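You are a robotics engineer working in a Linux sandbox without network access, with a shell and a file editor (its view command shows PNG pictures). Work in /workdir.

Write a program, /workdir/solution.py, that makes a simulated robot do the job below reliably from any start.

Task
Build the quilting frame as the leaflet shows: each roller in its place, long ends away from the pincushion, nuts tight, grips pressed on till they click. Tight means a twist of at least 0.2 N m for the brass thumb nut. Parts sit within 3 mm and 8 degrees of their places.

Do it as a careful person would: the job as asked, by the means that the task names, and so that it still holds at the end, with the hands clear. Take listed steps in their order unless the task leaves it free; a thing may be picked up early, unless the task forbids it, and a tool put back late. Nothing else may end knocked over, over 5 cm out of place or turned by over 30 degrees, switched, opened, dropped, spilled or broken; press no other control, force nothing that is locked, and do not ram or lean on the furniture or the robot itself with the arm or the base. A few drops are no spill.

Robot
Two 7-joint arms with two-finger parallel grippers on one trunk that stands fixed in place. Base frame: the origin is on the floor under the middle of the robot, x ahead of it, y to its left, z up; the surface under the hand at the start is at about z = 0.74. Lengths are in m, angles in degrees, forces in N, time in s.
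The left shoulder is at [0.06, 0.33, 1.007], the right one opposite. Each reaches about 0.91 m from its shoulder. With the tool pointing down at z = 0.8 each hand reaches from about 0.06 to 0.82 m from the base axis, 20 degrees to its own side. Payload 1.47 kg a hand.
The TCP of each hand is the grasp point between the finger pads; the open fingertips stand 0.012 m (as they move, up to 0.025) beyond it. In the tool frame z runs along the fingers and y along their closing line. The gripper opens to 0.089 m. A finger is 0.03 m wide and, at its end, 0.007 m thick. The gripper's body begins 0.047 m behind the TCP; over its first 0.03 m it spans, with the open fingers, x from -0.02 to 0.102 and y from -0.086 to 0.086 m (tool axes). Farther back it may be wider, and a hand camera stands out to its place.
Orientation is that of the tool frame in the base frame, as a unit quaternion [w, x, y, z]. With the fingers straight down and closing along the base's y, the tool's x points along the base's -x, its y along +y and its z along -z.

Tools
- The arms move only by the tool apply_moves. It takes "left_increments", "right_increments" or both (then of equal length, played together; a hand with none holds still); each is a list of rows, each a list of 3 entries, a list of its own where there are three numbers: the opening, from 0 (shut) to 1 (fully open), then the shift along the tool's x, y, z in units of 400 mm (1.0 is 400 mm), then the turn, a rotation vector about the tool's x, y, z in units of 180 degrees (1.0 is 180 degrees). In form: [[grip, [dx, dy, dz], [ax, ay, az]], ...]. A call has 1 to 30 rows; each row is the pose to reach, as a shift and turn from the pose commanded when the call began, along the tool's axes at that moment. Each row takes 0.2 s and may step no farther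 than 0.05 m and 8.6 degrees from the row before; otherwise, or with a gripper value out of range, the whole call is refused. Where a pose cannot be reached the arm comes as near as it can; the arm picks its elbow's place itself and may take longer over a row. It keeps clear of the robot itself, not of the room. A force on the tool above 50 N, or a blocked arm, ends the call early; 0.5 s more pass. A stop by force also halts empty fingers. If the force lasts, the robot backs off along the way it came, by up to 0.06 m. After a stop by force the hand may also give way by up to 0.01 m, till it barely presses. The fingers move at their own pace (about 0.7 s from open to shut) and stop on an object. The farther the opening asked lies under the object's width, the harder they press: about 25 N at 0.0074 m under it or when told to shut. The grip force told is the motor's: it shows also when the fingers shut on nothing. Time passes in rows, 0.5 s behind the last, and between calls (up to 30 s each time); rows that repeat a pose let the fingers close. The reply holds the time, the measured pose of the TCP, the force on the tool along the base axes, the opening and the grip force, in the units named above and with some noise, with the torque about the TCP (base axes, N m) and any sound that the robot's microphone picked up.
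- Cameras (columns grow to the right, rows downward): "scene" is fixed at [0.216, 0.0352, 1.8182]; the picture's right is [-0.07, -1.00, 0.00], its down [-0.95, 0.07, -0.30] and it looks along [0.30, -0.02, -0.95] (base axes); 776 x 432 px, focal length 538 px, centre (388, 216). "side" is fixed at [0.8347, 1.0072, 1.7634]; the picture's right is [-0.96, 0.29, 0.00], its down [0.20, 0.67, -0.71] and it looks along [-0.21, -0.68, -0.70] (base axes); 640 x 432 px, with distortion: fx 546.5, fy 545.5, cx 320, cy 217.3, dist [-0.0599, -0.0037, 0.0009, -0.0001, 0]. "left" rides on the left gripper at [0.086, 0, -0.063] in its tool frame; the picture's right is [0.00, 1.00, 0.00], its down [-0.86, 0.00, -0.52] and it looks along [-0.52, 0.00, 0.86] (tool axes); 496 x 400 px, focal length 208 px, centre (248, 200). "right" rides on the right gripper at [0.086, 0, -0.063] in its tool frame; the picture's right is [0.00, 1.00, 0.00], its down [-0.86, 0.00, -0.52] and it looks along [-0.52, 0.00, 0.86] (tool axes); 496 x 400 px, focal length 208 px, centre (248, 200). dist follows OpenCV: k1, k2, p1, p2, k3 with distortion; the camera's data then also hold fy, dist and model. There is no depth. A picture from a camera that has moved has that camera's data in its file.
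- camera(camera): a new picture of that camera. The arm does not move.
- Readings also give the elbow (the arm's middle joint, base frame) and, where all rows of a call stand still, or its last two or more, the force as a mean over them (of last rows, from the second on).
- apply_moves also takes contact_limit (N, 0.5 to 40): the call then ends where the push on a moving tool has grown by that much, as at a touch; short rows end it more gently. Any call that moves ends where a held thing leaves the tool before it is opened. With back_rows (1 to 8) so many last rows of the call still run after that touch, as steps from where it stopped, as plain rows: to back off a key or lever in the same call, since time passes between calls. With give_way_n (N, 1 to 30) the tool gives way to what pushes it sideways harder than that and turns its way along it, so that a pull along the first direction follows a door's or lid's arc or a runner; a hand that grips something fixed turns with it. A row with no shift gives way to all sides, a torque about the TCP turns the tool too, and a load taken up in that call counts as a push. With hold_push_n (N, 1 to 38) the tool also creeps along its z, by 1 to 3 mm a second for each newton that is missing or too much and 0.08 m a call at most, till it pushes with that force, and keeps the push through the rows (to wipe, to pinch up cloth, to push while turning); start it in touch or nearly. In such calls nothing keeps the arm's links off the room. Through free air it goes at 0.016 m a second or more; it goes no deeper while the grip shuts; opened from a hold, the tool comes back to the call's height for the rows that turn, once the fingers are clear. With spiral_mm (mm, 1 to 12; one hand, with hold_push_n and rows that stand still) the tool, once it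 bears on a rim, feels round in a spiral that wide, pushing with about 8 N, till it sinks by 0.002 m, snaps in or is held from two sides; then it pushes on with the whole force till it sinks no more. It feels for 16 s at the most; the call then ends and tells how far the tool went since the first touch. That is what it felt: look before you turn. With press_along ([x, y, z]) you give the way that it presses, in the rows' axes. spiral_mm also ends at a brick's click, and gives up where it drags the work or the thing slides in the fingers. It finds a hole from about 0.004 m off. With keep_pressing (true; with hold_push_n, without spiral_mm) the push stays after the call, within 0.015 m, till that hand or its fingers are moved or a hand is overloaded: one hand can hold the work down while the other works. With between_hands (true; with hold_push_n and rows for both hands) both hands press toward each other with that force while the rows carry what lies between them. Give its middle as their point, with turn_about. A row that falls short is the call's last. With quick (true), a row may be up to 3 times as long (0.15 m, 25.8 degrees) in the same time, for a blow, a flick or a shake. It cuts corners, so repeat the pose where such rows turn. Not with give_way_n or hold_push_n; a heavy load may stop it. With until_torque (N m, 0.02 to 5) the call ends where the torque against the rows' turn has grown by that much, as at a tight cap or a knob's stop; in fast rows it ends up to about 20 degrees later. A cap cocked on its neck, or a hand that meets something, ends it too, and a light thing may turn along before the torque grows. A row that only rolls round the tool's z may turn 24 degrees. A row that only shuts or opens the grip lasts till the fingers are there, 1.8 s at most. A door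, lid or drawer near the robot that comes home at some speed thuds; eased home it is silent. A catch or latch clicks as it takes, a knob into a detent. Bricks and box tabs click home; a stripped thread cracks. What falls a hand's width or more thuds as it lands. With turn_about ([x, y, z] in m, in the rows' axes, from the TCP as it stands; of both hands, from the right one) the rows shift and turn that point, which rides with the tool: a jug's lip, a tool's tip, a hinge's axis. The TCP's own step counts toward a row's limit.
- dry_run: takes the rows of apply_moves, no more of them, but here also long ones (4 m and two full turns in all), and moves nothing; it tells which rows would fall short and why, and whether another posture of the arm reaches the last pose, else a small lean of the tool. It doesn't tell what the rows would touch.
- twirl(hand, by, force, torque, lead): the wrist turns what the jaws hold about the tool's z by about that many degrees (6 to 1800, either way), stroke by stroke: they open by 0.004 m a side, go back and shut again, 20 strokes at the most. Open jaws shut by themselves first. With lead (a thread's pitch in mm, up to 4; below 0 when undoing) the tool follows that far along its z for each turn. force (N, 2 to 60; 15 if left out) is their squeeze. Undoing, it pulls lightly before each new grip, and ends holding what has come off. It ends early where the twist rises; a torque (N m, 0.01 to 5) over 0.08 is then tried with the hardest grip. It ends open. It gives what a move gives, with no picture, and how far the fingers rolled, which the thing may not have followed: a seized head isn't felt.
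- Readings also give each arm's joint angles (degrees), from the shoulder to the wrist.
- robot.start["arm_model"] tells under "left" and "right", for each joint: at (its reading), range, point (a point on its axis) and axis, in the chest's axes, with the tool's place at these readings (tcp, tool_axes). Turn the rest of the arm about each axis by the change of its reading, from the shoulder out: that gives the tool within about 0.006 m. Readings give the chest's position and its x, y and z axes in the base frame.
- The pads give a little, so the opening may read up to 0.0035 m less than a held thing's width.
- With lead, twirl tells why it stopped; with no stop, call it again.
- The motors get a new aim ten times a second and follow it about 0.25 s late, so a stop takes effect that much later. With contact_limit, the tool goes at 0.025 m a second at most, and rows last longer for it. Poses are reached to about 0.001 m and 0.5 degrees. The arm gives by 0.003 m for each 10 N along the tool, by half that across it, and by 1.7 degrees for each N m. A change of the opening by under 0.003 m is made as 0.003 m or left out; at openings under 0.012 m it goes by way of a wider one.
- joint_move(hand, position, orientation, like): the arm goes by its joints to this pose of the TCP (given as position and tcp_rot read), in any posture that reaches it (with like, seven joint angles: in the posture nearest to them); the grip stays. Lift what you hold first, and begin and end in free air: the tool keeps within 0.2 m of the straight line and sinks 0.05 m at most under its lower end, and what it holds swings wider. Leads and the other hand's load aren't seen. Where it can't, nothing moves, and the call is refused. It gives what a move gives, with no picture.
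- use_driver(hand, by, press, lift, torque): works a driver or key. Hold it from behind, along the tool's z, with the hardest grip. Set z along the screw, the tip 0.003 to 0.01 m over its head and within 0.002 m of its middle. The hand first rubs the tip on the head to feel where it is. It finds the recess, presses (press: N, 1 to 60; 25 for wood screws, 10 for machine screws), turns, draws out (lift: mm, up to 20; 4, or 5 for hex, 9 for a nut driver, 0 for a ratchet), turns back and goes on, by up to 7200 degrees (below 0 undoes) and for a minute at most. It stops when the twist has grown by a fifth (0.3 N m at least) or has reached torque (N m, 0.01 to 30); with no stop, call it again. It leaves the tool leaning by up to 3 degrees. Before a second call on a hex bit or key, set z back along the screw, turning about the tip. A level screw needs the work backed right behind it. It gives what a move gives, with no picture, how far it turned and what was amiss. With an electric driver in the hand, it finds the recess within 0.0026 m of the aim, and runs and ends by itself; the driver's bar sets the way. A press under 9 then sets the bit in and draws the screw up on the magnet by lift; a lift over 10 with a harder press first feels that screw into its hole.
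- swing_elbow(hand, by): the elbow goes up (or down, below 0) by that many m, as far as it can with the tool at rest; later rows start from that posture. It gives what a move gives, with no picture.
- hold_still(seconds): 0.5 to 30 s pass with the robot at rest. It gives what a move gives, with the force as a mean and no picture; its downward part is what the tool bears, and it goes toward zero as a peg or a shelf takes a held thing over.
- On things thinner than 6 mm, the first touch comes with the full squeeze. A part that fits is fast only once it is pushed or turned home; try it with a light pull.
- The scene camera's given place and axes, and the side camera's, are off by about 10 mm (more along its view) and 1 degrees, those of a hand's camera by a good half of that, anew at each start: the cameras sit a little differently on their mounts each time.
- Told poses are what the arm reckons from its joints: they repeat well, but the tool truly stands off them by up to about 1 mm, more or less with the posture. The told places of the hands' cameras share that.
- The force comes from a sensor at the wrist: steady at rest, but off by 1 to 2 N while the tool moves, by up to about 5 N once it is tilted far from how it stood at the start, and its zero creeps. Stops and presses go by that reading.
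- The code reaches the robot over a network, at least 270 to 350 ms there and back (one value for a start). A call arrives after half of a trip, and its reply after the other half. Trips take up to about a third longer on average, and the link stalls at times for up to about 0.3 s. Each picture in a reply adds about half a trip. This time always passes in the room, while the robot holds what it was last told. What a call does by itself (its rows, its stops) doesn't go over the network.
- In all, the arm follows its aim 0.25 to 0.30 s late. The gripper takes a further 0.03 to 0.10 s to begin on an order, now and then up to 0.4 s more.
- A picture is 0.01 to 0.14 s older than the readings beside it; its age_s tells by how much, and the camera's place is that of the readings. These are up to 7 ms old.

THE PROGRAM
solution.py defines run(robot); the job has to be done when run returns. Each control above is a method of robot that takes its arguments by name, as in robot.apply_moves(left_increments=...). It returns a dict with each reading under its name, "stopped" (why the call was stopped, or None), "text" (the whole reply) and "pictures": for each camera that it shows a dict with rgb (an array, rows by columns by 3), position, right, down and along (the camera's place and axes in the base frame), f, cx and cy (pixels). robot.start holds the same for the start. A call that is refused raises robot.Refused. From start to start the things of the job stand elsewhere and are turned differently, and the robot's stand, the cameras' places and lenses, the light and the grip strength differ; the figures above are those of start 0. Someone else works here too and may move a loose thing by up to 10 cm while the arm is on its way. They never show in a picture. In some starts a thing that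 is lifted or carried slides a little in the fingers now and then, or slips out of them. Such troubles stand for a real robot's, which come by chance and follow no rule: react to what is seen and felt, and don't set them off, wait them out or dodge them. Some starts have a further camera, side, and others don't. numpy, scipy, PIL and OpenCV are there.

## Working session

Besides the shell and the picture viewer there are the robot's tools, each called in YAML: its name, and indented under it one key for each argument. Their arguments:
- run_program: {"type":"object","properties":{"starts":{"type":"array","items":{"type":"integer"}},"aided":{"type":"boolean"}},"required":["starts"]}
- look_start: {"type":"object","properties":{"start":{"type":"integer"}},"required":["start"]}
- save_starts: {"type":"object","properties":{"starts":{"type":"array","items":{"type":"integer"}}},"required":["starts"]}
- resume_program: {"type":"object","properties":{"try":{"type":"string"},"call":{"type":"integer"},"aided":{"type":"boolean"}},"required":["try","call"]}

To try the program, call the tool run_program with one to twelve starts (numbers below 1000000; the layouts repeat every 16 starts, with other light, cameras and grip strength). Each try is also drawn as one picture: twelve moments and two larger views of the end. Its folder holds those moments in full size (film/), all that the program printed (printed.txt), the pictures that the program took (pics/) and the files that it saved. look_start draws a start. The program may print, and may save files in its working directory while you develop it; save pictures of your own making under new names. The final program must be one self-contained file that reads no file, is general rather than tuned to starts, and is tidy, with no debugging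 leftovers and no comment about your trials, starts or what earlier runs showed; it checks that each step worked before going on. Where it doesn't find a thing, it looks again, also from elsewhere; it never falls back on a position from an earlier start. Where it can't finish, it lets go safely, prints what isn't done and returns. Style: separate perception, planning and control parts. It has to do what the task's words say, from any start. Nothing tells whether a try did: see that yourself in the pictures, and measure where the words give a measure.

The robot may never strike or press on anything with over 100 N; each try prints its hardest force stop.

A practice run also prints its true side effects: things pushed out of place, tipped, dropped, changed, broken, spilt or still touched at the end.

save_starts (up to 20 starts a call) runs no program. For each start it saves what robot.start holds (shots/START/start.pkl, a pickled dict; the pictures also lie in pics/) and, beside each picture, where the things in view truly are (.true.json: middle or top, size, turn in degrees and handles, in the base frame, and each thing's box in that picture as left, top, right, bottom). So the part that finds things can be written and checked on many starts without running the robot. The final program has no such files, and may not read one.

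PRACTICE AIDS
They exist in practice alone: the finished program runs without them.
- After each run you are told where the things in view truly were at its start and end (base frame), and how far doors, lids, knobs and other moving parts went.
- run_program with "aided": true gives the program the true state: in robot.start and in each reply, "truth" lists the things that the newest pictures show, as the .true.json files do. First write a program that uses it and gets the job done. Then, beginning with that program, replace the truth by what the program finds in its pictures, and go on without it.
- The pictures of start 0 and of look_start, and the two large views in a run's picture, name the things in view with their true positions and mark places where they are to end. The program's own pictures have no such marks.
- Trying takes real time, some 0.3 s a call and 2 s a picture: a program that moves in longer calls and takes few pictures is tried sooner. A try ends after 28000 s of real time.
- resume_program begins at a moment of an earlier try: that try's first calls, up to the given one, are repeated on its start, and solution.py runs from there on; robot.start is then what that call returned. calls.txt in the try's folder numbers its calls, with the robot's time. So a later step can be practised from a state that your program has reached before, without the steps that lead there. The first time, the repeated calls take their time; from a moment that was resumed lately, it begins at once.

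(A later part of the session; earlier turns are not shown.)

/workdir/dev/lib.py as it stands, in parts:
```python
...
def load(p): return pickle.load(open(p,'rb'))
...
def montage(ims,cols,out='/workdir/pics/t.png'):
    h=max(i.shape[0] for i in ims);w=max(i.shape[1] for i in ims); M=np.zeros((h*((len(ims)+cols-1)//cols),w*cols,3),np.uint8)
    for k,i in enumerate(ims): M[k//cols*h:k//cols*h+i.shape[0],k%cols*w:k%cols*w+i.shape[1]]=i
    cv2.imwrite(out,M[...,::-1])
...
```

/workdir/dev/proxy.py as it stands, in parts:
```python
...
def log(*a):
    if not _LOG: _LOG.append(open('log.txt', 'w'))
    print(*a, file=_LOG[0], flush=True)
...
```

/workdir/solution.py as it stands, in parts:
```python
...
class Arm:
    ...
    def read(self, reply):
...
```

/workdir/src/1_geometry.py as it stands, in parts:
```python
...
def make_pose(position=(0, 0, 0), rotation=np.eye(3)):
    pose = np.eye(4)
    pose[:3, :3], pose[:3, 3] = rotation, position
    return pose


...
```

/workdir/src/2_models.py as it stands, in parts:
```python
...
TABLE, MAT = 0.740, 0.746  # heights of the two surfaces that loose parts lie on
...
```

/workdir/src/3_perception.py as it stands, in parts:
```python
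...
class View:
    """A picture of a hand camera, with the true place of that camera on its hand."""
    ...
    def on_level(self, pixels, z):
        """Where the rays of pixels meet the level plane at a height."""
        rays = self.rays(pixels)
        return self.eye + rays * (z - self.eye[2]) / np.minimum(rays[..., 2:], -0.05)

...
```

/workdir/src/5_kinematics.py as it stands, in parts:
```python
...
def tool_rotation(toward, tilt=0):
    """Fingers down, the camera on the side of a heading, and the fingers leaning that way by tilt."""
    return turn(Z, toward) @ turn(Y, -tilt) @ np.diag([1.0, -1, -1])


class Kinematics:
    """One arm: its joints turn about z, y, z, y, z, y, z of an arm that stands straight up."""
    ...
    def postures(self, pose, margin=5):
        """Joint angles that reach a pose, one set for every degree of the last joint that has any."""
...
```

```bash
cd /workdir; cat dev/lib.py dev/proxy.py dev/exp_lib.py dev/lg.sh; ls dev runs shots/0
```

```text
import glob,pickle,sys,time
exec(''.join(open(f).read() for f in sorted(glob.glob('/workdir/src/[1-9]*.py'))))
np.set_printoptions(precision=3,suppress=True,linewidth=170)
def load(p): return pickle.load(open(p,'rb'))
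def draw(view,items,sc=3,crop=None,col=(0,255,0)):
    im=cv2.resize(view.rgb.astype(np.uint8),None,fx=sc,fy=sc,interpolation=cv2.INTER_CUBIC); allp=[]
    for sh,pose in items:
        p,t=visible_edges(view,sh,pose); uv=(view.project(p)+0.5)*sc-0.5; allp.append(uv)
        for u in uv: cv2.circle(im,tuple(np.round(u*8).astype(int)),5,col,-1,cv2.LINE_AA,3)
    if crop:
        c=(view.project(carry(items[0][1],items[0][0].corners().mean(0)))*sc).astype(int); im=cv2.copyMakeBorder(im,crop,crop,crop,crop,0); c=np.clip(c,0,[496*sc,400*sc])
        im=im[c[1]:c[1]+2*crop,c[0]:c[0]+2*crop]
    return im
def montage(ims,cols,out='/workdir/pics/t.png'):
    h=max(i.shape[0] for i in ims);w=max(i.shape[1] for i in ims); M=np.zeros((h*((len(ims)+cols-1)//cols),w*cols,3),np.uint8)
    for k,i in enumerate(ims): M[k//cols*h:k//cols*h+i.shape[0],k%cols*w:k%cols*w+i.shape[1]]=i
    cv2.imwrite(out,M[...,::-1])
def mount_vec(m): return np.r_[(m[:3,3]-TOLD_MOUNT[:3,3])*1000,turn_vector(TOLD_MOUNT[:3,:3].T@m[:3,:3])]


# ---------------------------------------------------------------- dev only
import pickle as _pk, time as _tm, os as _os
np.set_printoptions(precision=4, suppress=True, linewidth=170)
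_LOG = []
def log(*a):
    if not _LOG: _LOG.append(open('log.txt', 'w'))
    print(*a, file=_LOG[0], flush=True)
class Proxy:
    def __init__(s, r):
        s.r = r; s.start = r.start; s.Refused = r.Refused; s.n = 0; s.truth = r.start.get('truth'); s.verbose = True; s.openings = {k: r.start.get(k + '_opening') for k in ('left', 'right')}
    def __getattr__(s, name):
        f = getattr(s.r, name)
        def call(**k):
            s.n += 1
            try: d = f(**k)
            except s.Refused as e:
                log(f'  #{s.n} {name} REFUSED {e}'); raise
            if name == 'camera':
                P = d['pictures'][k['camera']]
                _pk.dump(dict({a: (np.asarray(b) if a == 'rgb' else b) for a, b in dict(P).items()}, truth=d.get('truth'), opening=s.openings.get(k['camera'])), open(f'p{s.n:04d}_{k["camera"]}.pkl', 'wb'))
                s.truth = d.get('truth')
                if s.verbose: log(f'  #{s.n} camera {k["camera"]}', *[l for l in d['text'].split('\n') if 'sound' in l or 'click' in l or 'thud' in l])
            elif name != 'dry_run':
                sides = [k['hand']] if 'hand' in k else [x for x in ('left', 'right') if x + '_increments' in k] or ['left', 'right']
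                for x in ('left', 'right'): s.openings[x] = d[x + '_opening']
                extra = ' | '.join(l for l in d['text'].split('\n') if not l.startswith(('truth', ' ', '{', '[', 't:', 'left_', 'right_', 'chest', 'stopped', 'left joints allow', 'right joints allow')))[:400]
                opts = {a: (round(b, 3) if isinstance(b, float) else b) for a, b in k.items() if 'increments' not in a and a not in ('hand', 'position', 'orientation', 'like', 'press_along', 'turn_about')}
                for x in sides:
                    log(f'  #{s.n} t={d["t"]:.1f} {name[:5]} {x[0]} {len(k.get(x + "_increments", [])) or ""} {opts or ""} p={(np.array(d[x + "_position"]) * 1000).round(1).tolist()} o={d[x + "_opening"] * 1000:.1f} g={d[x + "_grasp_force"]} F={d[x + "_ft_force"]} T={d[x + "_torque"]}', 'STOP ' + str(d['stopped']) if d['stopped'] else '', extra)
            return d
        return call
def posture(arm, pose, near=None):
    K = arm.kinematics; Q = K.postures(pose, 8)
    if not len(Q): raise Setback('unreachable')
    c, r = K.spheres(Q)
    room = np.minimum(K.limits[:, 1] - Q, Q - K.limits[:, 0])
    cost = (np.maximum(0, 35 - room) ** 2).sum(1) / 300 + (((Q - [20, 0, 0, 100, 0, 60, 0]) / [60, 80, 60, 200, 60, 200, 200]) ** 2).sum(1)
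    cost += 100 * np.maximum(0, -0.44 - (c[..., 1] - r).min(1))
    if near is not None: cost += (((Q - near) / 80) ** 2).sum(1)
    return Q[cost.argmin()]
def jump(arm, pose):
    return arm.swing_to(posture(arm, pose, arm.joints), pose)
def tp(p, toward, tilt=0): return make_pose(p, tool_rotation(toward, tilt))
def true_things(robot, name): return [t for t in robot.start['truth'] if name in t['name']]
def true_pose(t, dy=0): return make_pose((*t['centre'][:2], t['foot_top_z'][0]), turn(Z, t['yaw'] + dy))
def show(name, pose): log(name, (pose[:3, 3] * 1000).round(1), 'x', heading(pose[:3, 0]).__round__(2), 'z', np.degrees(pose[:2, 2]).round(2))
FLAT = np.array([0.005, 0.005, 0.0003, 0.3, 0.3, 5])
def save(name, obj): _pk.dump(obj, open(name + '.pkl', 'wb'))
def startup(robot):
    L, R = Arm(robot, 'left'), Arm(robot, 'right')
    t = true_things(robot, 'base')[0]; base = true_pose(t); bx, by = base[:2, 3]
    jump(R, tp((0.42, -0.22, 1.05), 0, 31)); pics = {'left': [], 'right': []}
    jump(L, tp((0.40, 0.40, 1.0), 0, 31))
    for A, pl in ((R, [(bx - 0.1, by - 0.25), (bx - 0.1, by - 0.05)]), (L, [(bx - 0.1, by + 0.2), (bx - 0.1, by)])):
        for p in pl:
            jump(A, tp((*p, 0.97), 0, 31)); pics[A.side].append(A.picture())
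        A.mount, sup = calibrate_mount(pics[A.side]); log('mount', sup)
        f = fit_shape([View(p, A.mount, FULL_OPENING) for p in pics[A.side]], SHAPES['base'], base, FLAT, (4, 2, 1.5, 1.5)); show('base %.2f' % f.support, f.pose)
        A.base = f.pose; park(A)
    return L, R
def park(A): jump(A, tp((0.35, 0.5, 1.0) if A.side == 'left' else (0.36, -0.3, 1.0), 0, 10))
def pick(A, kind, pose, toward, tip, width, along=0.0, tilt=0):
    """tip: height of the fingertips over the part's origin"""
    def grasp(pose):
        hd = toward if kind in ('leg', 'nut', 'grip', 'pincushion') else toward + wrap(2 * (heading(pose[:3, 0]) - toward)) / 2
        R = tool_rotation(hd, tilt)
        return make_pose(carry(pose, (along, 0, 0)) + tip * Z - R[:, 2] * tip_length(width), R)
    g = grasp(pose); jump(A, make_pose((*g[:2, 3], 0.96), g[:3, :3])); A.asked_opening = width + 0.018
    A.move(shifted(g, 0.06 * Z)); v = A.look()
    near = [true_pose(t, 90 if kind in ('cheek', 'bar') else 0) for t in A.robot.truth if kind in t['name']] if kind != 'roller' else []
    if near: pose = min(near, key=lambda p: norm(p[:3, 3] - pose[:3, 3]))
    if gap(grasp(pose), g)[0] > 0.006:
        log('MOVED'); g = grasp(pose); A.move(make_pose((*A.pose[:2, 3], 0.93), g[:3, :3]), make_pose((*g[:2, 3], 0.93), g[:3, :3]), shifted(g, 0.06 * Z)); v = A.look()
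    f = fit_shape([v], SHAPES[kind], pose, FLAT, (6, 3, 2, 1.5)); show(kind + ' %.2f' % f.support, f.pose); g = grasp(f.pose)
    A.move(shifted(g, 0.02 * Z)); A.move(g, contact_limit=4); A.set_opening(0)
    held = inverse(A.pose) @ f.pose; held[1, 3] = 0
    A.shift(0.01 * Z, step=0.005); A.move(make_pose((*A.pose[:2, 3], 0.96), A.pose[:3, :3]))
    return held
def hover(A, kind, held, target, toward, height, tilt=0, aside=ORIGIN):
    def tool(target, held):
        if kind in ('leg', 'nut', 'grip', 'pincushion'):
            up = (inverse(held))[:3, :3].T @ Z
            R = tool_rotation(toward, tilt); R = shortest_turn(R @ held[:3, 2], Z) @ R
            return make_pose(target[:3, 3] - R @ held[:3, 3], R)
        return min((target @ make_pose(ORIGIN, turn(Z, a)) @ inverse(held) for a in ((0, 180) if kind != 'roller' else (0,))), key=lambda t: abs(wrap(heading(t[:3, 0]) - toward)))
    t = tool(target, held); jump(A, make_pose((*t[:2, 3], 0.945), t[:3, :3])); A.move(shifted(t, (height + 0.004) * Z + aside), step=0.015)
    A.robot.hold_still(seconds=1.0); v = A.look()
    f = fit_shape([v], SHAPES[kind], v.tool @ held, np.array([0.001, 0.001, 0.0005, 0.5, 1, 0.5]), (3, 2, 1.5, 1.5), v.tool[:3, :3])
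    new = inverse(v.tool) @ f.pose; log('held %.2f n=%d' % (f.support, f.count), ((new - held)[:3, 3] * 1000).round(2), turn_vector(new[:3, :3] @ held[:3, :3].T).round(2))
    b = fit_shape([v], SHAPES['base'], A.base, FLAT, (3, 2, 1.5, 1.5), others=[(SHAPES[kind], f.pose)]); show('base %.2f n=%d' % (b.support, b.count), b.pose)
    save('hover%d' % A.robot.n, (v.tool, f.pose, b.pose)); base = b.pose
    if kind in ('cheek', 'bar'):
        x = carry(inverse(A.base), target[:3, 3])[0]; studs = Shape(0.0015)
        for y in (STUD_Y, -STUD_Y): studs.rod(np.array([x, y, 0]), 2, 0.060, 0.099, 0.0025, (False, False)).rod(np.array([x, y, 0]), 2, 0.101, 0.121, 0.003, (False, True))
        b = fit_shape([v], studs, base, np.array([0.002, 0.002, 0.0001, 0.02, 0.02, 1]), (2.5, 2, 1.5, 1.5), others=[(SHAPES[kind], f.pose)]); show('studs %.2f n=%d' % (b.support, b.count), b.pose)
    return tool(b.pose @ inverse(A.base) @ target, new)

def resume(robot, start, state):
    robot.start = dict(_pk.load(open(f'/workdir/shots/{start}/start.pkl', 'rb')), **robot.hold_still(seconds=0.5))
    import json; robot.start['truth'] = json.load(open(f'/workdir/shots/{start}/pics/000_scene.true.json'))['things']
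    st = _pk.load(open('/workdir/runs/' + state, 'rb')); L, R = Arm(robot, 'left'), Arm(robot, 'right')
    L.mount, R.mount = st['mounts']; L.base, R.base = st['bases']
    return L, R
def tap(A, t, h, pattern=((0, 0), (0, -1.2), (0, 1.2), (1.2, 0), (-1.2, 0), (1.2, -1.2), (-1.2, -1.2), (1.2, 1.2), (-1.2, 1.2)), depth=0.007):
    A.move(shifted(t, (h + 0.004) * Z), step=0.01)
    for o in pattern:
        o = np.array([*o, 0]) * 1e-3; up = make_pose((*A.pose[:2, 3], t[2, 3] + h + 0.003), A.pose[:3, :3]); top = shifted(t, o + (h + 0.003) * Z)
        if not A.play([up, top, top] + [shifted(top, -d * Z) for d in np.arange(0.0015, depth + 0.0031, 0.0015)], contact_limit=3):
            log('IN at', o * 1000); return shifted(t, o)
    raise Setback('no hole')
def up(A, z=0.95): A.move(make_pose((*A.pose[:2, 3], z), A.pose[:3, :3]))
def nut_truth(A):
    A.look(); log('truth', [(t['centre'], t['yaw'], t['tilt']) for t in A.robot.truth if ('nut' in t['name'] and t['centre'][2] > 0.8) or 'base' in t['name']])
#!/bin/bash
sed -e 's/stopped in row \([0-9]*\) ([a-z]* hand): /r\1 /' -e 's/; the commanded pose.*//' -e 's/the force on the tool changed by as much as was asked/touch/' -e "s/'contact_limit'/cl/" -e "s/, /,/g" -e "s/'//g" "$@"
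dev:
ba.pkl
ba.py
base0.py
col.pkl
exp1.py
exp_lib.py
fing.py
fx.pkl
geo.py
kin0.py
lg.sh
lib.py
meas.py
mk.sh
mont.py
mounts.pkl
proxy.py
t1.py

runs:
002_start0
003_start0
004_start13
004_start3
004_start5
004_start7
005_start1
005_start10
005_start13
005_start3
005_start4
005_start5
005_start7
005_start8
006_start2
007_start2
008_start2
009_start2
010_start2
011_start2
012_start2
013_start2
014_start2
015_start2
016_start2

shots/0:
pics
start.pkl
```

View /workdir/start0/pics/000_scene.png

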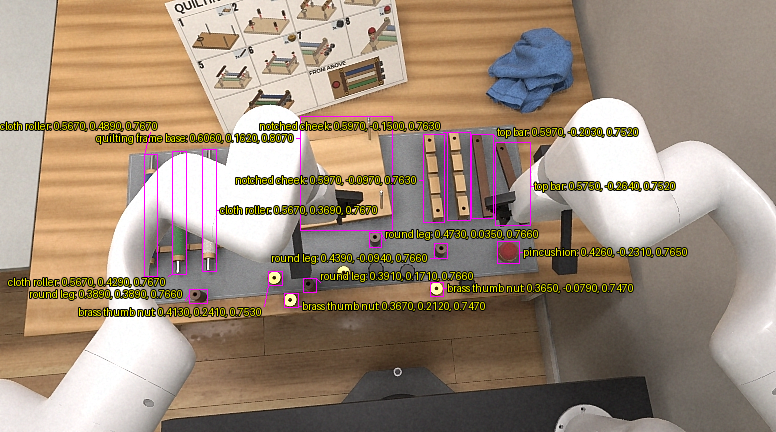

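```bash
cd /workdir; ls runs/005_start3 runs/005_start3/* | head -60; python - <<'E'
import json
d=json.load(open('shots/3/pics/000_scene.true.json'))
for t in d['things']: print(t)
E
cat dev/t1.py; cat dev/exp1.py
```

```text
runs/005_start3/calls.txt
runs/005_start3/film.png
runs/005_start3/left0.pkl
runs/005_start3/left0.png
runs/005_start3/left1.pkl
runs/005_start3/left1.png
runs/005_start3/left2.pkl
runs/005_start3/left2.png
runs/005_start3/left3.pkl
runs/005_start3/left3.png
runs/005_start3/left4.pkl
runs/005_start3/left4.png
runs/005_start3/left5.pkl
runs/005_start3/left5.png
runs/005_start3/left6.pkl
runs/005_start3/left6.png
runs/005_start3/leftc0.pkl
runs/005_start3/leftc0.png
runs/005_start3/leftc1.pkl
runs/005_start3/leftc1.png
runs/005_start3/leftc2.pkl
runs/005_start3/leftc2.png
runs/005_start3/log.txt
runs/005_start3/printed.txt
runs/005_start3/right0.pkl
runs/005_start3/right0.png
runs/005_start3/right1.pkl
runs/005_start3/right1.png
runs/005_start3/right2.pkl
runs/005_start3/right2.png
runs/005_start3/right3.pkl
runs/005_start3/right3.png
runs/005_start3/right4.pkl
runs/005_start3/right4.png
runs/005_start3/right5.pkl
runs/005_start3/right5.png
runs/005_start3/right6.pkl
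runs/005_start3/right6.png
runs/005_start3/rightc0.pkl
runs/005_start3/rightc0.png
runs/005_start3/rightc1.pkl
runs/005_start3/rightc1.png
runs/005_start3/solution.py

runs/005_start3:
calls.txt
film
film.png
left0.pkl
left0.png
left1.pkl
left1.png
left2.pkl
left2.png
left3.pkl
left3.png
left4.pkl
left4.png
left5.pkl
left5.png
{'name': 'quilting frame base', 'centre': [0.657, 0.088, 0.807], 'size': [0.32, 0.19, 0.122], 'yaw': -90.0, 'tilt': 0, 'foot_top_z': [0.746, 0.868], 'box': [291, 140, 438, 295]}
{'name': 'round leg', 'centre': [0.517, 0.233, 0.766], 'size': [0.022, 0.021, 0.04], 'yaw': -90.0, 'tilt': 0, 'foot_top_z': [0.746, 0.786], 'box': [361, 297, 372, 310]}
{'name': 'round leg', 'centre': [0.517, 0.173, 0.766], 'size': [0.022, 0.021, 0.04], 'yaw': -90.0, 'tilt': 0, 'foot_top_z': [0.746, 0.786], 'box': [380, 278, 389, 290]}
{'name': 'round leg', 'centre': [0.517, 0.113, 0.766], 'size': [0.022, 0.021, 0.04], 'yaw': -90.0, 'tilt': 0, 'foot_top_z': [0.746, 0.786], 'box': [397, 259, 407, 272]}
{'name': 'round leg', 'centre': [0.517, 0.053, 0.766], 'size': [0.022, 0.021, 0.04], 'yaw': -90.0, 'tilt': 0, 'foot_top_z': [0.746, 0.786], 'box': [414, 240, 424, 253]}
{'name': 'notched cheek', 'centre': [0.647, -0.147, 0.763], 'size': [0.02, 0.185, 0.034], 'yaw': -90.0, 'tilt': 0, 'foot_top_z': [0.746, 0.78], 'box': [402, 130, 464, 185]}
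{'name': 'top bar', 'centre': [0.647, -0.253, 0.752], 'size': [0.02, 0.185, 0.012], 'yaw': -90.0, 'tilt': 0, 'foot_top_z': [0.746, 0.758], 'box': [429, 108, 489, 157]}
{'name': 'notched cheek', 'centre': [0.523, -0.176, 0.763], 'size': [0.02, 0.185, 0.034], 'yaw': -177.0, 'tilt': 0, 'foot_top_z': [0.746, 0.78], 'box': [451, 149, 503, 211]}
{'name': 'top bar', 'centre': [0.602, -0.351, 0.751], 'size': [0.02, 0.185, 0.012], 'yaw': 116.0, 'tilt': 6, 'foot_top_z': [0.74, 0.762], 'box': [460, 105, 530, 132]}
{'name': 'cloth roller', 'centre': [0.617, 0.379, 0.767], 'size': [0.026, 0.026, 0.26], 'yaw': 90.0, 'tilt': 90, 'foot_top_z': [0.753, 0.781], 'box': [248, 281, 332, 364]}
{'name': 'cloth roller', 'centre': [0.617, 0.319, 0.767], 'size': [0.026, 0.026, 0.26], 'yaw': 90.0, 'tilt': 90, 'foot_top_z': [0.753, 0.781], 'box': [268, 262, 351, 343]}
{'name': 'cloth roller', 'centre': [0.617, 0.439, 0.767], 'size': [0.026, 0.026, 0.26], 'yaw': 90.0, 'tilt': 90, 'foot_top_z': [0.753, 0.781], 'box': [228, 301, 312, 386]}
{'name': 'pincushion', 'centre': [0.518, -0.002, 0.765], 'size': [0.04, 0.04, 0.038], 'yaw': -150.0, 'tilt': 0, 'foot_top_z': [0.746, 0.784], 'box': [425, 222, 442, 240]}
{'name': 'brass thumb nut', 'centre': [0.425, 0.355, 0.751], 'size': [0.026, 0.026, 0.015], 'yaw': 153.0, 'tilt': 42, 'foot_top_z': [0.734, 0.767], 'box': [353, 369, 366, 382]}
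{'name': 'brass thumb nut', 'centre': [0.418, 0.23, 0.747], 'size': [0.026, 0.026, 0.015], 'yaw': -66.0, 'tilt': 0, 'foot_top_z': [0.74, 0.755]}
{'name': 'brass thumb nut', 'centre': [0.445, 0.014, 0.753], 'size': [0.026, 0.026, 0.015], 'yaw': 54.0, 'tilt': 0, 'foot_top_z': [0.746, 0.761], 'box': [447, 250, 458, 262]}
exec(open('dev/lib.py').read())
import json
M=load('dev/mounts.pkl')
S={}; 
def T(s):
    out={}
    for f in glob.glob(f'shots/{s}/pics/*.true.json'):
        for t in json.load(open(f))['things']: out[(t['name'],tuple(t['centre']))]=t
    return list(out.values())
rng=np.random.default_rng(0)
for s in (1,3,4,5,7,8,10,13):
    run=f'runs/005_start{s}'; th=T(s); b=[t for t in th if 'base' in t['name']][0]; bx,by=b['centre'][:2]
    if s==13: bx,by=0.657,0.038
    for side in ('left','right'):
        for f in sorted(glob.glob(f'{run}/{side}*.pkl')):
            v=View(load(f),M[run,side],0.0888); H,W=v.rgb.shape[:2]; px=np.stack(np.meshgrid(np.arange(W),np.arange(H)),-1)
            g=v.on_level(px,MAT); free=~ndimage.binary_dilation(v.fingers,iterations=3); sil={}
            for t in th:
                k=[k for k in SHAPES if k in t['name']][0]
                if k=='roller': pose=make_pose(np.array(t['centre'])-0.007*X); k2={23:'white',29:'green',35:'blue'}[round((t['centre'][1]-by)*100)]; m=v.silhouette(SHAPES[k].solids[:1],pose)
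                else: pose=make_pose((*t['centre'][:2],t['foot_top_z'][0]),turn(Z,t['yaw']+90*(k in('cheek','bar')))); k2=k; m=v.silhouette(SHAPES[k].solids[2:] if k=='pincushion' else SHAPES[k].solids,pose)
                if t['tilt']<10 or k=='roller': sil.setdefault(k2,np.zeros((H,W),bool)); sil[k2]|=m
            anyp=ndimage.binary_dilation(np.any(list(sil.values()),0),iterations=3)
            mat=(g[...,0]>bx-0.22)&(g[...,0]<bx+0.09)&(g[...,1]>by-0.42)&(g[...,1]<by+0.38)&free&~anyp
            tab=(g[...,0]>bx-0.26)&(g[...,0]<bx+0.05)&(((g[...,1]<by-0.44)&(g[...,1]>by-0.58))|((g[...,1]>by+0.42)&(g[...,1]<by+0.55))|((g[...,0]<bx-0.23)&(abs(g[...,1]-by)<0.4)))&free&~anyp
            ref=np.median(v.smooth[mat],0); S.setdefault('ref',[]).append(ref[None])
            n=(v.smooth+4)/(ref+4); F=np.stack([np.log(n[...,0]/n[...,1]),np.log(n[...,1]/n[...,2]),np.log(n[...,1])],-1)
            for k,m in list(sil.items())+[('mat',mat),('table',tab)]:
                m=ndimage.binary_erosion(m,iterations=2)&free
                if k=='base': m&=~ndimage.binary_dilation(np.any([x for q,x in sil.items() if q!='base'],0),iterations=2)
                x=F[m]
                if len(x): S.setdefault(k,[]).append(x[rng.choice(len(x),min(len(x),300),replace=False)])
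S={k:np.concatenate(x) for k,x in S.items()}
for k,x in S.items(): print(k,len(x),*[np.percentile(x[:,i],[3,15,50,85,97]).round(2) for i in range(3)])
pickle.dump(S,open('dev/col.pkl','wb'))
im=np.full((700,1500,3),255,np.uint8)
cols=dict(table=(230,200,120),base=(255,150,0),mat=(150,150,150),cheek=(255,0,255),leg=(120,50,20),bar=(180,80,60),nut=(200,200,0),pincushion=(255,0,0),white=(0,255,255),green=(0,200,0),blue=(0,0,255))
for k,c in cols.items():
    x=S[k][rng.choice(len(S[k]),2500)]
    for a in x:
        cv2.circle(im,(int(200+a[0]*450),int(500-a[1]*250)),1,c,-1); cv2.circle(im,(int(1000+a[1]*250),int(200-a[2]*250)),1,c,-1)
montage([im],1)
def run(robot):
    robot = Proxy(robot); L, R = resume(robot, 2, '006_start2/state.pkl'); A = R; out = -Y; A.asked_opening = L.asked_opening = 0
    def tr(): A.look(); log([(t['centre']) for t in robot.truth if 'roller' in t['name'] or 'base' in t['name']][::2])
    for f in (6, 10, 14, 18, 22, 26, 30):
        A.play([A.pose] * 15, hold_push_n=f, press_along=(A.pose[:3, :3].T @ -out).tolist()); tr()
        if f == 10: log(A.text)
    A.shift(0.012 * out, step=0.002); tr()
    A.shift(0.02 * out, step=0.002); tr()
```

```bash
cd /workdir; cat > /tmp/a.py <<'E'
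exec(open('dev/lib.py').read())
ims=[]
for s,n in ((3,'left1'),(3,'left3'),(3,'right1'),(3,'right3'),(7,'left2'),(7,'right2'),(5,'left4'),(5,'right4'),(13,'right5')):
    p=load(f'runs/005_start{s}/{n}.pkl'); ims.append(np.asarray(p['rgb'])); print(s,n,np.round(p['position'],3),np.round(p['along'],2))
montage(ims,3)
ims=[]
for s in range(16):
    im=cv2.imread(f'shots/{s}/pics/000_scene.png')[...,::-1]; ims.append(im[:190,130:530])
montage(ims,4,'/workdir/pics/t2.png')
E
python /tmp/a.py; cat runs/005_start3/solution.py | head -40
```

```text
3 left1 [0.517 0.257 1.029] [-0. -0. -1.]
3 left3 [0.586 0.338 0.994] [-0.18 -0.49 -0.86]
3 right1 [ 0.518 -0.162  1.029] [-0.  0. -1.]
3 right3 [ 0.587 -0.082  0.993] [-0.18 -0.49 -0.85]
7 left2 [0.594 0.308 0.994] [-0.51 -0.   -0.86]
7 right2 [ 0.594 -0.111  0.993] [-0.51 -0.   -0.86]
5 left4 [0.487 0.178 0.994] [-0.17  0.48 -0.86]
5 right4 [ 0.486 -0.243  0.993] [-0.17  0.49 -0.86]
13 right5 [ 0.502 -0.231  0.993] [ 0.39  0.33 -0.86]
import numpy as np, time, pickle
from scipy.spatial.transform import Rotation as Rot
from PIL import Image
def q2R(q): return Rot.from_quat([q[1],q[2],q[3],q[0]]).as_matrix()
def R2q(R):
    q=Rot.from_matrix(R).as_quat(); return [float(q[3]),float(q[0]),float(q[1]),float(q[2])]
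DOWN=np.diag([-1.,1,-1])
def Rz(a): return Rot.from_euler('z',a,degrees=True).as_matrix()
def Ry(a): return Rot.from_euler('y',a,degrees=True).as_matrix()
def Rx(a): return Rot.from_euler('x',a,degrees=True).as_matrix()
class Arm:
    def __init__(s,robot,side):
        s.r=robot; s.side=side; s.take(robot.start); s.g=min(1,s.open/0.089)
    def take(s,d):
        s.d=d; k=s.side
        s.p=np.array(d[k+'_position']); s.R=q2R(d[k+'_tcp_rot']); s.open=d[k+'_opening']; s.F=np.array(d[k+'_ft_force']); s.T=np.array(d[k+'_torque']); s.q=d[k+'_joint angles']
    def rows(s,p,R,g,step=0.04,ang=8):
        dp=s.R.T@(np.array(p)-s.p); rv=Rot.from_matrix(s.R.T@R).as_rotvec(degrees=True)
        n=max(1,int(np.ceil(max(np.linalg.norm(dp)/step,np.linalg.norm(rv)/ang))))
        return [[float(g),list(map(float,dp*(i+1)/n/0.4)),list(map(float,rv*(i+1)/n/180))] for i in range(n)]
    def go(s,p,R=None,g=None,step=0.04,ang=8,**kw):
        R=s.R if R is None else R
        if g is not None: s.g=g
        while True:
            rows=s.rows(p,R,s.g,step,ang)
            d=s.r.apply_moves(**{s.side+'_increments':rows[:30]},**kw); s.take(d)
            if len(rows)<=30 or d['stopped']: return d
    def pic(s,name=None,cam=None):
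        cam=cam or s.side
        d=s.r.camera(camera=cam); P=d['pictures'][cam]
        if name:
            Image.fromarray(np.asarray(P['rgb'])).save(name+'.png'); pickle.dump(dict({k:(np.asarray(v) if k=='rgb' else v) for k,v in dict(P).items()},p=s.p,R=s.R,open=s.open,q=s.q,truth=d.get('truth')),open(name+'.pkl','wb'))
        return P
def look_pose(cam_pos,target,yaw=0):
    """tool pose so that the hand camera at cam_pos looks at target"""
    a=np.array(target)-np.array(cam_pos); a/=np.linalg.norm(a)
    r=Rz(yaw)@np.array([0,1.,0]); r-=a*(r@a); r/=np.linalg.norm(r)
    dn=np.cross(a,r)
    C=np.c_[r,dn,a]
    Ct=np.c_[[0,1,0],[-0.8562,0,-0.5166],[-0.5166,0,0.8562]]
```

View /workdir/pics/t.png

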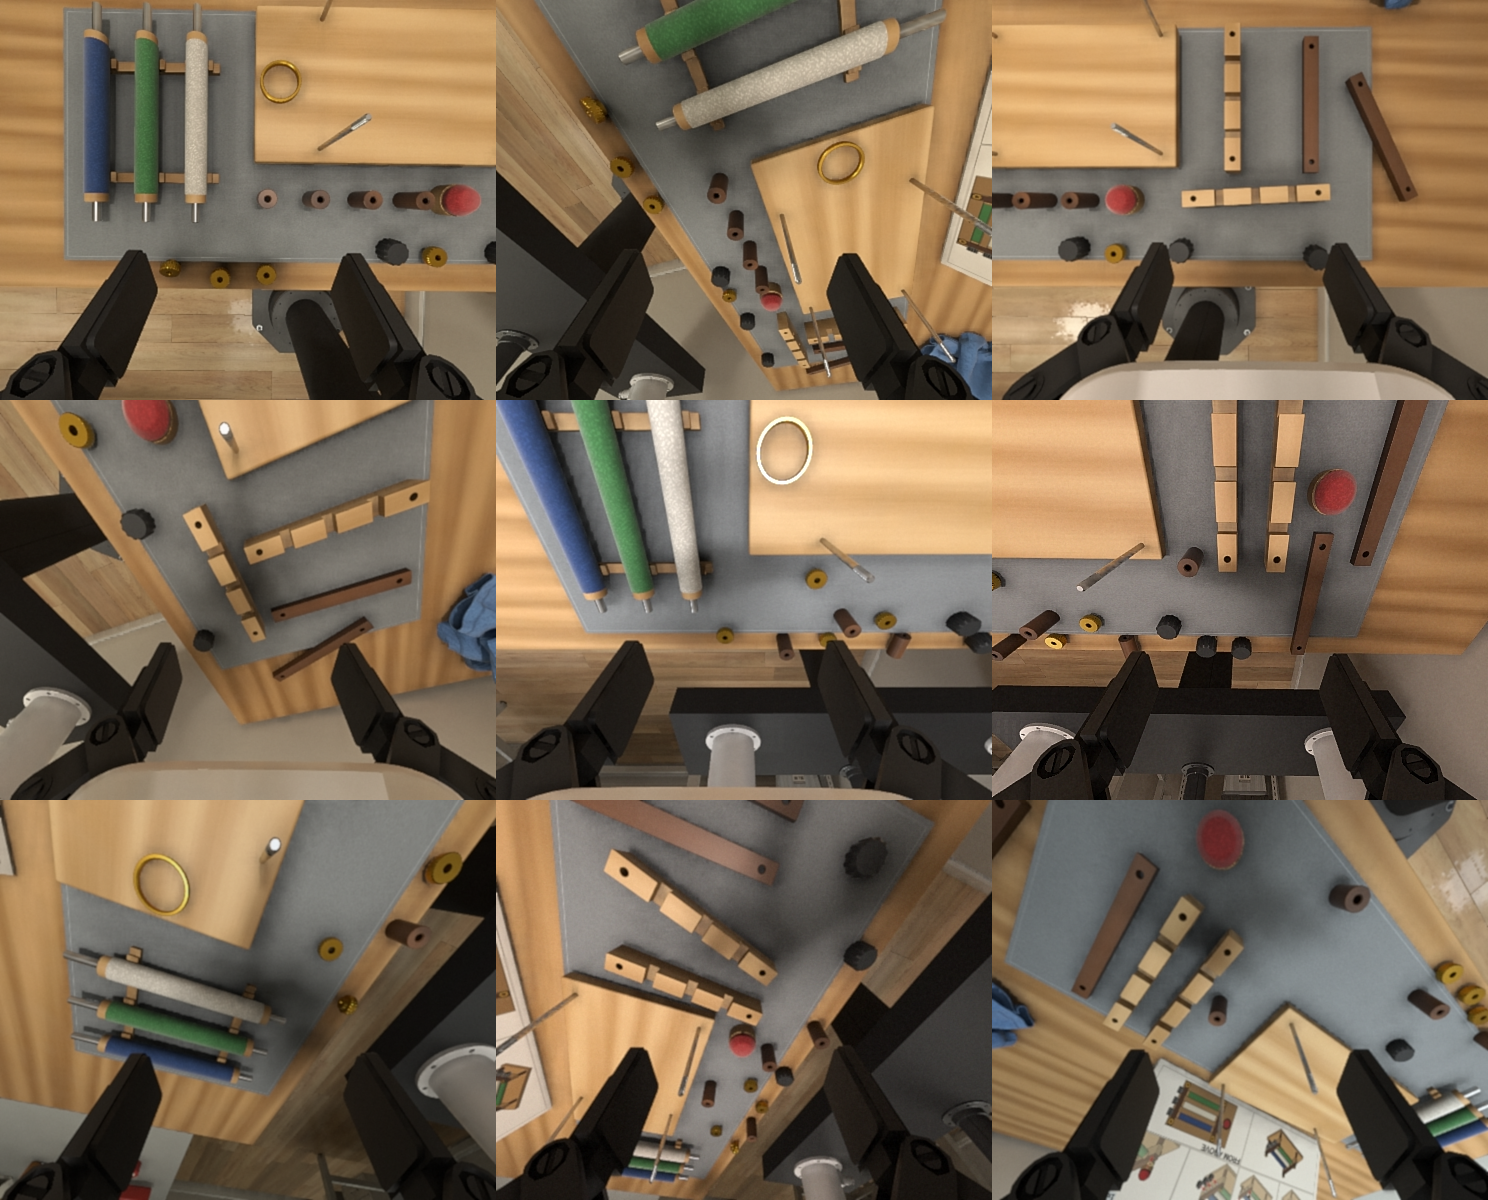

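View /workdir/pics/t2.png

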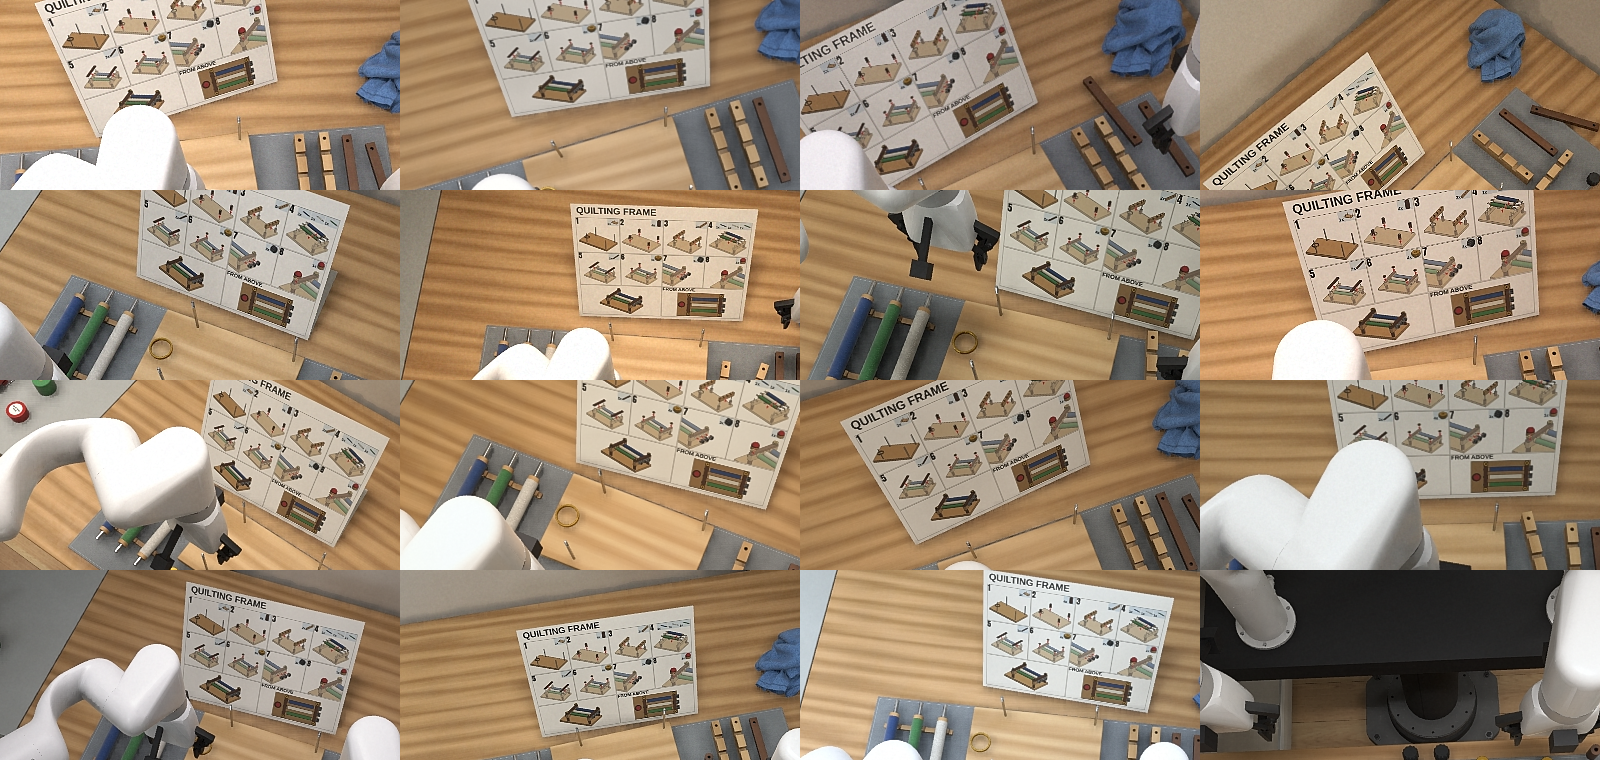

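```bash
cd /workdir; cat > /tmp/a.py <<'E'
exec(open('dev/lib.py').read())
for s in range(16):
    d=load(f'shots/{s}/start.pkl'); print(s,d['left_position'],d['right_position'],np.round(d['left_joint angles']),np.round(d['right_joint angles']),list(d['pictures']))
print(d['arm_model']['left']['range'])
K=Kinematics(d,'left'); print(K.shoulder,K.upper,K.fore,K.hand)
for n in ['left0','left1','left2','left3','left4','left5','left6','leftc0','leftc1','leftc2','right0','right1','right6','rightc0','rightc1']:
    p=load(f'runs/005_start3/{n}.pkl'); print(n,np.round(p['position'],3),np.round(p['along'],2),p['open'])
t=time.time()
for i in range(100): Q=K.postures(make_pose((0.5,0.1,0.9),tool_rotation(0,20)))
print((time.time()-t)*10,'ms',len(Q))
E
python /tmp/a.py; sed -n 1,80p dev/meas.py | head -50
```

```text
0 [0.4431, 0.1347, 1.0631] [0.4171, -0.1993, 1.0734] [  42.  -10.  -14.  112.   -2.   78. -151.] [  35.  -20.  -12.  119.   -4.   80. -156.] ['scene', 'right', 'left', 'side']
1 [0.4232, 0.1867, 1.0426] [0.3899, -0.249, 1.0622] [  39.  -18.  -15.  122.   -5.   75. -154.] [  43.  -30.  -22.  127.  -11.   81. -155.] ['scene', 'right', 'left', 'side']
2 [0.4768, 0.2408, 1.0019] [0.4181, -0.1969, 1.0755] [  90.  -29.  -66.  120.  -28.   74. -145.] [  60.  -23.  -32.  118.  -12.   82. -148.] ['scene', 'right', 'left', 'side']
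3 [0.401, 0.2312, 1.0364] [0.3756, -0.1122, 1.0719] [  37.  -25.  -17.  129.   -7.   76. -157.] [  48.  -19.  -11.  118.   -4.   80. -142.] ['scene', 'right', 'left', 'side']
4 [0.4554, 0.2667, 1.0174] [0.4329, -0.1629, 1.0425] [  54.  -20.  -40.  124.  -13.   72. -159.] [  55.  -16.  -28.  119.   -7.   75. -149.] ['scene', 'right', 'left', 'side']
5 [0.3654, 0.1418, 1.0916] [0.6108, -0.2658, 0.9982] [  53.  -24.  -17.  119.   -7.   84. -141.] [ -36.   23.   52.   92.  -18.   74. -161.] ['scene', 'right', 'left', 'side']
6 [0.5942, 0.268, 1.0042] [0.4326, -0.1653, 1.037] [ -46.   23.   64.   95.  -21.   75. -159.] [  49.  -15.  -23.  120.   -6.   74. -151.] ['scene', 'right', 'left', 'side']
7 [0.4239, 0.1859, 1.0439] [0.4088, -0.2166, 1.0805] [  38.  -18.  -14.  122.   -4.   76. -154.] [  29.  -22.   -9.  120.   -3.   82. -159.] ['scene', 'right', 'left', 'side']
8 [0.4561, 0.0761, 1.029] [0.4479, -0.3818, 1.0106] [  29.   -2.    4.  108.    0.   73. -148.] [-59. -24.  44. 126.  17.  72. 157.] ['scene', 'right', 'left', 'side']
9 [0.4432, 0.1335, 1.0255] [0.4135, -0.2075, 1.0218] [  45.  -10.  -17.  117.   -3.   72. -150.] [  54.  -24.  -30.  128.  -12.   73. -150.] ['scene', 'right', 'left', 'side']
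10 [0.4889, 0.2147, 0.9896] [0.4143, -0.2068, 1.0519] [ 103.  -33.  -74.  118.  -33.   75. -139.] [  28.  -20.   -7.  123.   -3.   77. -158.] ['scene', 'right', 'left', 'side']
11 [0.3884, 0.0459, 1.0982] [0.5663, -0.3387, 1.0213] [  40.   -8.    0.  104.    0.   84. -139.] [ 108.  -37.  -88.   99.  -37.   84. -154.] ['scene', 'right', 'left', 'side']
12 [0.4338, 0.2567, 1.0181] [0.3783, -0.1028, 1.0875] [  51.  -23.  -34.  127.  -13.   73. -157.] [  47.  -17.  -10.  114.   -3.   82. -142.] ['scene', 'right', 'left', 'side']
13 [0.4405, 0.1421, 0.995] [0.412, -0.2105, 1.0272] [  40.  -10.  -13.  123.   -2.   67. -152.] [  79.  -34.  -48.  126.  -25.   79. -138.] ['scene', 'right', 'left', 'side']
14 [0.3778, 0.267, 1.0963] [0.4523, -0.1007, 1.0088] [  83.  -50.  -43.  121.  -32.   99. -133.] [  30.   -4.    0.  115.    0.   69. -150.] ['scene', 'right', 'left', 'side']
15 [0.4182, 0.1967, 1.0145] [0.4209, -0.2531, 1.0984] [  38.  -19.  -16.  128.   -5.   71. -155.] [  24.  -21.  -10.  116.   -4.   85. -165.] ['scene', 'right', 'left', 'side']
[[-175.0, 175.0], [-116.0, 118.0], [-175.0, 175.0], [-3.0, 181.0], [-175.0, 175.0], [-95.0, 178.0], [-175.0, 175.0]]
[0.06  0.33  1.007] [0.052 0.    0.293] [-0.078 -0.     0.343] [-0.076  0.     0.247]
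left0 [0.598 0.258 1.069] [-0. -0. -1.] 0.0888
left1 [0.517 0.257 1.029] [-0. -0. -1.] 0.0888
left2 [0.642 0.257 0.994] [-0.52  0.   -0.86] 0.0888
left3 [0.586 0.338 0.994] [-0.18 -0.49 -0.86] 0.0888
left4 [0.585 0.176 0.994] [-0.17  0.49 -0.86] 0.0888
left5 [0.49  0.313 0.994] [ 0.4  -0.34 -0.85] 0.0888
left6 [0.572 0.287 1.036] [ 0.24  0.   -0.97] 0.0888
leftc0 [0.458 0.308 0.939] [-0. -0. -1.] 0.0888
leftc1 [0.458 0.167 0.939] [-0.  0. -1.] 0.0888
leftc2 [0.458 0.027 0.939] [ 0.  0. -1.] 0.0888
right0 [ 0.598 -0.162  1.069] [-0. -0. -1.] 0.0888
right1 [ 0.518 -0.162  1.029] [-0.  0. -1.] 0.0888
right6 [ 0.573 -0.133  1.036] [ 0.24  0.   -0.97] 0.0888
rightc0 [ 0.458 -0.112  0.939] [ 0.  0. -1.] 0.0888
rightc1 [ 0.458 -0.243  0.938] [-0.  0. -1.] 0.0888
0.534820556640625 ms 346
exec(open('dev/lib.py').read())
from scipy.spatial import cKDTree
M=load('dev/mounts.pkl')
def views(run,side,pat='*'):
    return [View(load(f),M[run,side],0.0888) for f in sorted(glob.glob(f'{run}/{side}{pat}.pkl'))]
def truth(s,name):
    T=json.load(open(f'shots/{s}/pics/000_scene.true.json'))['things']; return [t for t in T if name in t['name']]
import json
def base(d):
    L,W,H,xl,xr,ys,rs,top,xring,ro,ri,hr,rt,zt=d*1e-3
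    s=Shape(0.003).block(L/2,W/2,H)
    for x in (xl,xr):
        for y in (ys,-ys):
            s.rod(np.array([x,y,0]),2,H,zt,rs,(False,False)); s.rod(np.array([x,y,0]),2,zt,top,rt,(False,True),0.002)
    s.circle(np.array([xring,0,H+hr]),ro,Z).circle(np.array([xring,0,H+hr]),ri,Z,True).circle(np.array([xring,0,H]),ro,-Z)
    return s
def cheek(d):
    L,W,H,xh,rh,sp,wn,dn=d*1e-3
    prof=[(-L/2,0),(L/2,0),(L/2,H)]
    for x in (sp,0,-sp): prof+=[(x+wn/2,H),(x+wn/2,H-dn),(x-wn/2,H-dn),(x-wn/2,H)]
    prof+=[(-L/2,H)]
    s=Shape(0.002).prism(prof,W/2); s.solids.append(Solid((-L/2,-W/2,0),(L/2,W/2,H-dn)))
    e=[L/2,sp+wn/2,sp-wn/2,wn/2]; e=e+[-a for a in e[::-1]]
    for a,b in zip(e[::2],e[1::2]): s.solids.append(Solid((a,-W/2,0),(b,W/2,H)))
    for x in (xh,-xh): s.circle(np.array([x,0,H]),rh,Z,True)
    return s
def bar(d):
    L,W,H,xh,rh=d*1e-3; s=Shape(0.002).block(L/2,W/2,H)
    for x in (xh,-xh): s.circle(np.array([x,0,H]),rh,Z,True)
    return s
def leg(d):
    r,H,rh=d*1e-3; return Shape(0.0015).rod(ORIGIN,2,0,H,r).circle(H*Z,rh,Z,True)
def nut(d):
    r,H,h,rhub,rh=d*1e-3; return Shape(0.0015).rod(ORIGIN,2,h,H,r).rod(ORIGIN,2,0,h,rhub,(True,False)).circle(H*Z,rh,Z,True)
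def grip(d):
    r,H=d*1e-3; return Shape(0.0015).rod(ORIGIN,2,0,H,r)
def roller(d):
    r,lc,rw,lw,ra,a0,a1=d*1e-3
    return Shape(0.002).rod(ORIGIN,0,-lc,lc,r).rod(ORIGIN,0,-lw,-lc,rw,(True,False)).rod(ORIGIN,0,lc,lw,rw,(False,True)).rod(ORIGIN,0,-a0,-lw,ra,(True,False)).rod(ORIGIN,0,lw,a1,ra,(False,True))
def measure(make,d,insts,reaches=(8,6,4,3,2,1.5,1.5,1.5),fix=(),show=True):
    d=np.array(d,float); n=len(d); poses=[p for _,p in insts]
    for reach in reaches:
        sh=make(d); pert=[make(d+0.01*e) for e in np.eye(n)]; A=[];b=[];W=[]
        for k,(vs,_) in enumerate(insts):
            pose=poses[k]
            for v in vs:
                p,t=visible_edges(v,sh,pose)
                if len(p)<5: continue
                uv,nr=v.normals(p,t); off,c=v.find_edges(uv,nr,reach); rows=edge_rows(v,p,uv,nr,pose[:3,3])
                J=np.zeros((len(p),n+6*len(insts))); J[:,n+6*k:n+6*k+6]=rows*np.r_[[1e-3]*3,[np.pi/180]*3]
```

```bash
cd /workdir; cat > src/4_detection.py <<'E'


def colour_classes(view, grey):
    """Sorts the pixels by their colour, taken relative to the grey of the mat."""
    levels = np.log((view.smooth + 4) / (grey + 4))
    red, yellow, light = levels[..., 0] - levels[..., 1], levels[..., 1] - levels[..., 2], levels[..., 1]
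    neutral = (np.abs(red) < 0.10) & (np.abs(yellow) < 0.13)
    glare = view.smooth[..., 1] > 243
    brass = (yellow > 0.6) & (red < 0.55) & (red > 0) & (yellow > 1.7 * red)
    walnut = (red > 0.11) & (red < 0.55) & (yellow < red) & (yellow > 0.1 * red) & (light < 0.05)
    return {
        "grey": neutral & (light > -0.65) & (light < 0.22),
        "white": (np.abs(red - 0.04) < 0.09) & (np.abs(yellow - 0.05) < 0.11) & (light > 0.15),
        "black": (np.abs(red) < 0.13) & (np.abs(yellow) < 0.2) & (light < -0.6),
        "beech": (red > 0.08) & (yellow > red) & ~brass,
        "walnut": walnut,
        "brass": brass | glare,
        "red": (red > 0.5) & (yellow < 0.4 * red),
        "green": (red < -0.15) & (yellow > 0.13),
        "blue": (red < -0.08) & (yellow < -0.18),
    }
E
cat > /tmp/a.py <<'E'
exec(open('dev/lib.py').read())
M=load('dev/mounts.pkl')
cols=dict(grey=(128,128,128),white=(255,255,255),black=(0,0,0),beech=(230,190,130),walnut=(130,50,20),brass=(255,255,0),red=(255,0,0),green=(0,200,0),blue=(0,0,255))
def grey_of(v):
    H,W=v.rgb.shape[:2]; px=np.stack(np.meshgrid(np.arange(0,W,4),np.arange(0,H,4)),-1); g=v.on_level(px,MAT); c=v.smooth[::4,::4]
    l=np.log(c+4); ok=(g[...,0]>0.4)&(g[...,0]<0.72)&(abs(g[...,1]-0.08)<0.45)&~v.fingers[::4,::4]&(abs(l[...,0]-l[...,1])<0.17)&(abs(l[...,1]-l[...,2])<0.2)&(c[...,1]>50)
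    return np.median(c[ok],0)
ims=[]
for s,n in ((1,'leftc1'),(3,'right1'),(4,'leftc0'),(5,'rightc0'),(7,'right2'),(8,'leftc1'),(10,'right1'),(13,'left1')):
    side='left' if 'left' in n else 'right'; run=f'runs/005_start{s}'
    v=View(load(f'{run}/{n}.pkl'),M[run,side],0.0888); g=grey_of(v); print(g); C=colour_classes(v,g); im=np.full(v.rgb.shape,(255,0,255),np.uint8)
    for k,c in cols.items(): im[C[k]]=c
    ims+=[v.rgb.astype(np.uint8),im]
montage(ims,4)
E
python /tmp/a.py
```

```text
[116.383 127.765 140.943]
[119.226 115.198 107.291]
[124.641 127.209 128.367]
[122.089 117.172 113.152]
[112.882 105.881 101.422]
[135.66  131.17  128.803]
[112.995 113.098 109.102]
[131.636 131.941 132.773]
```

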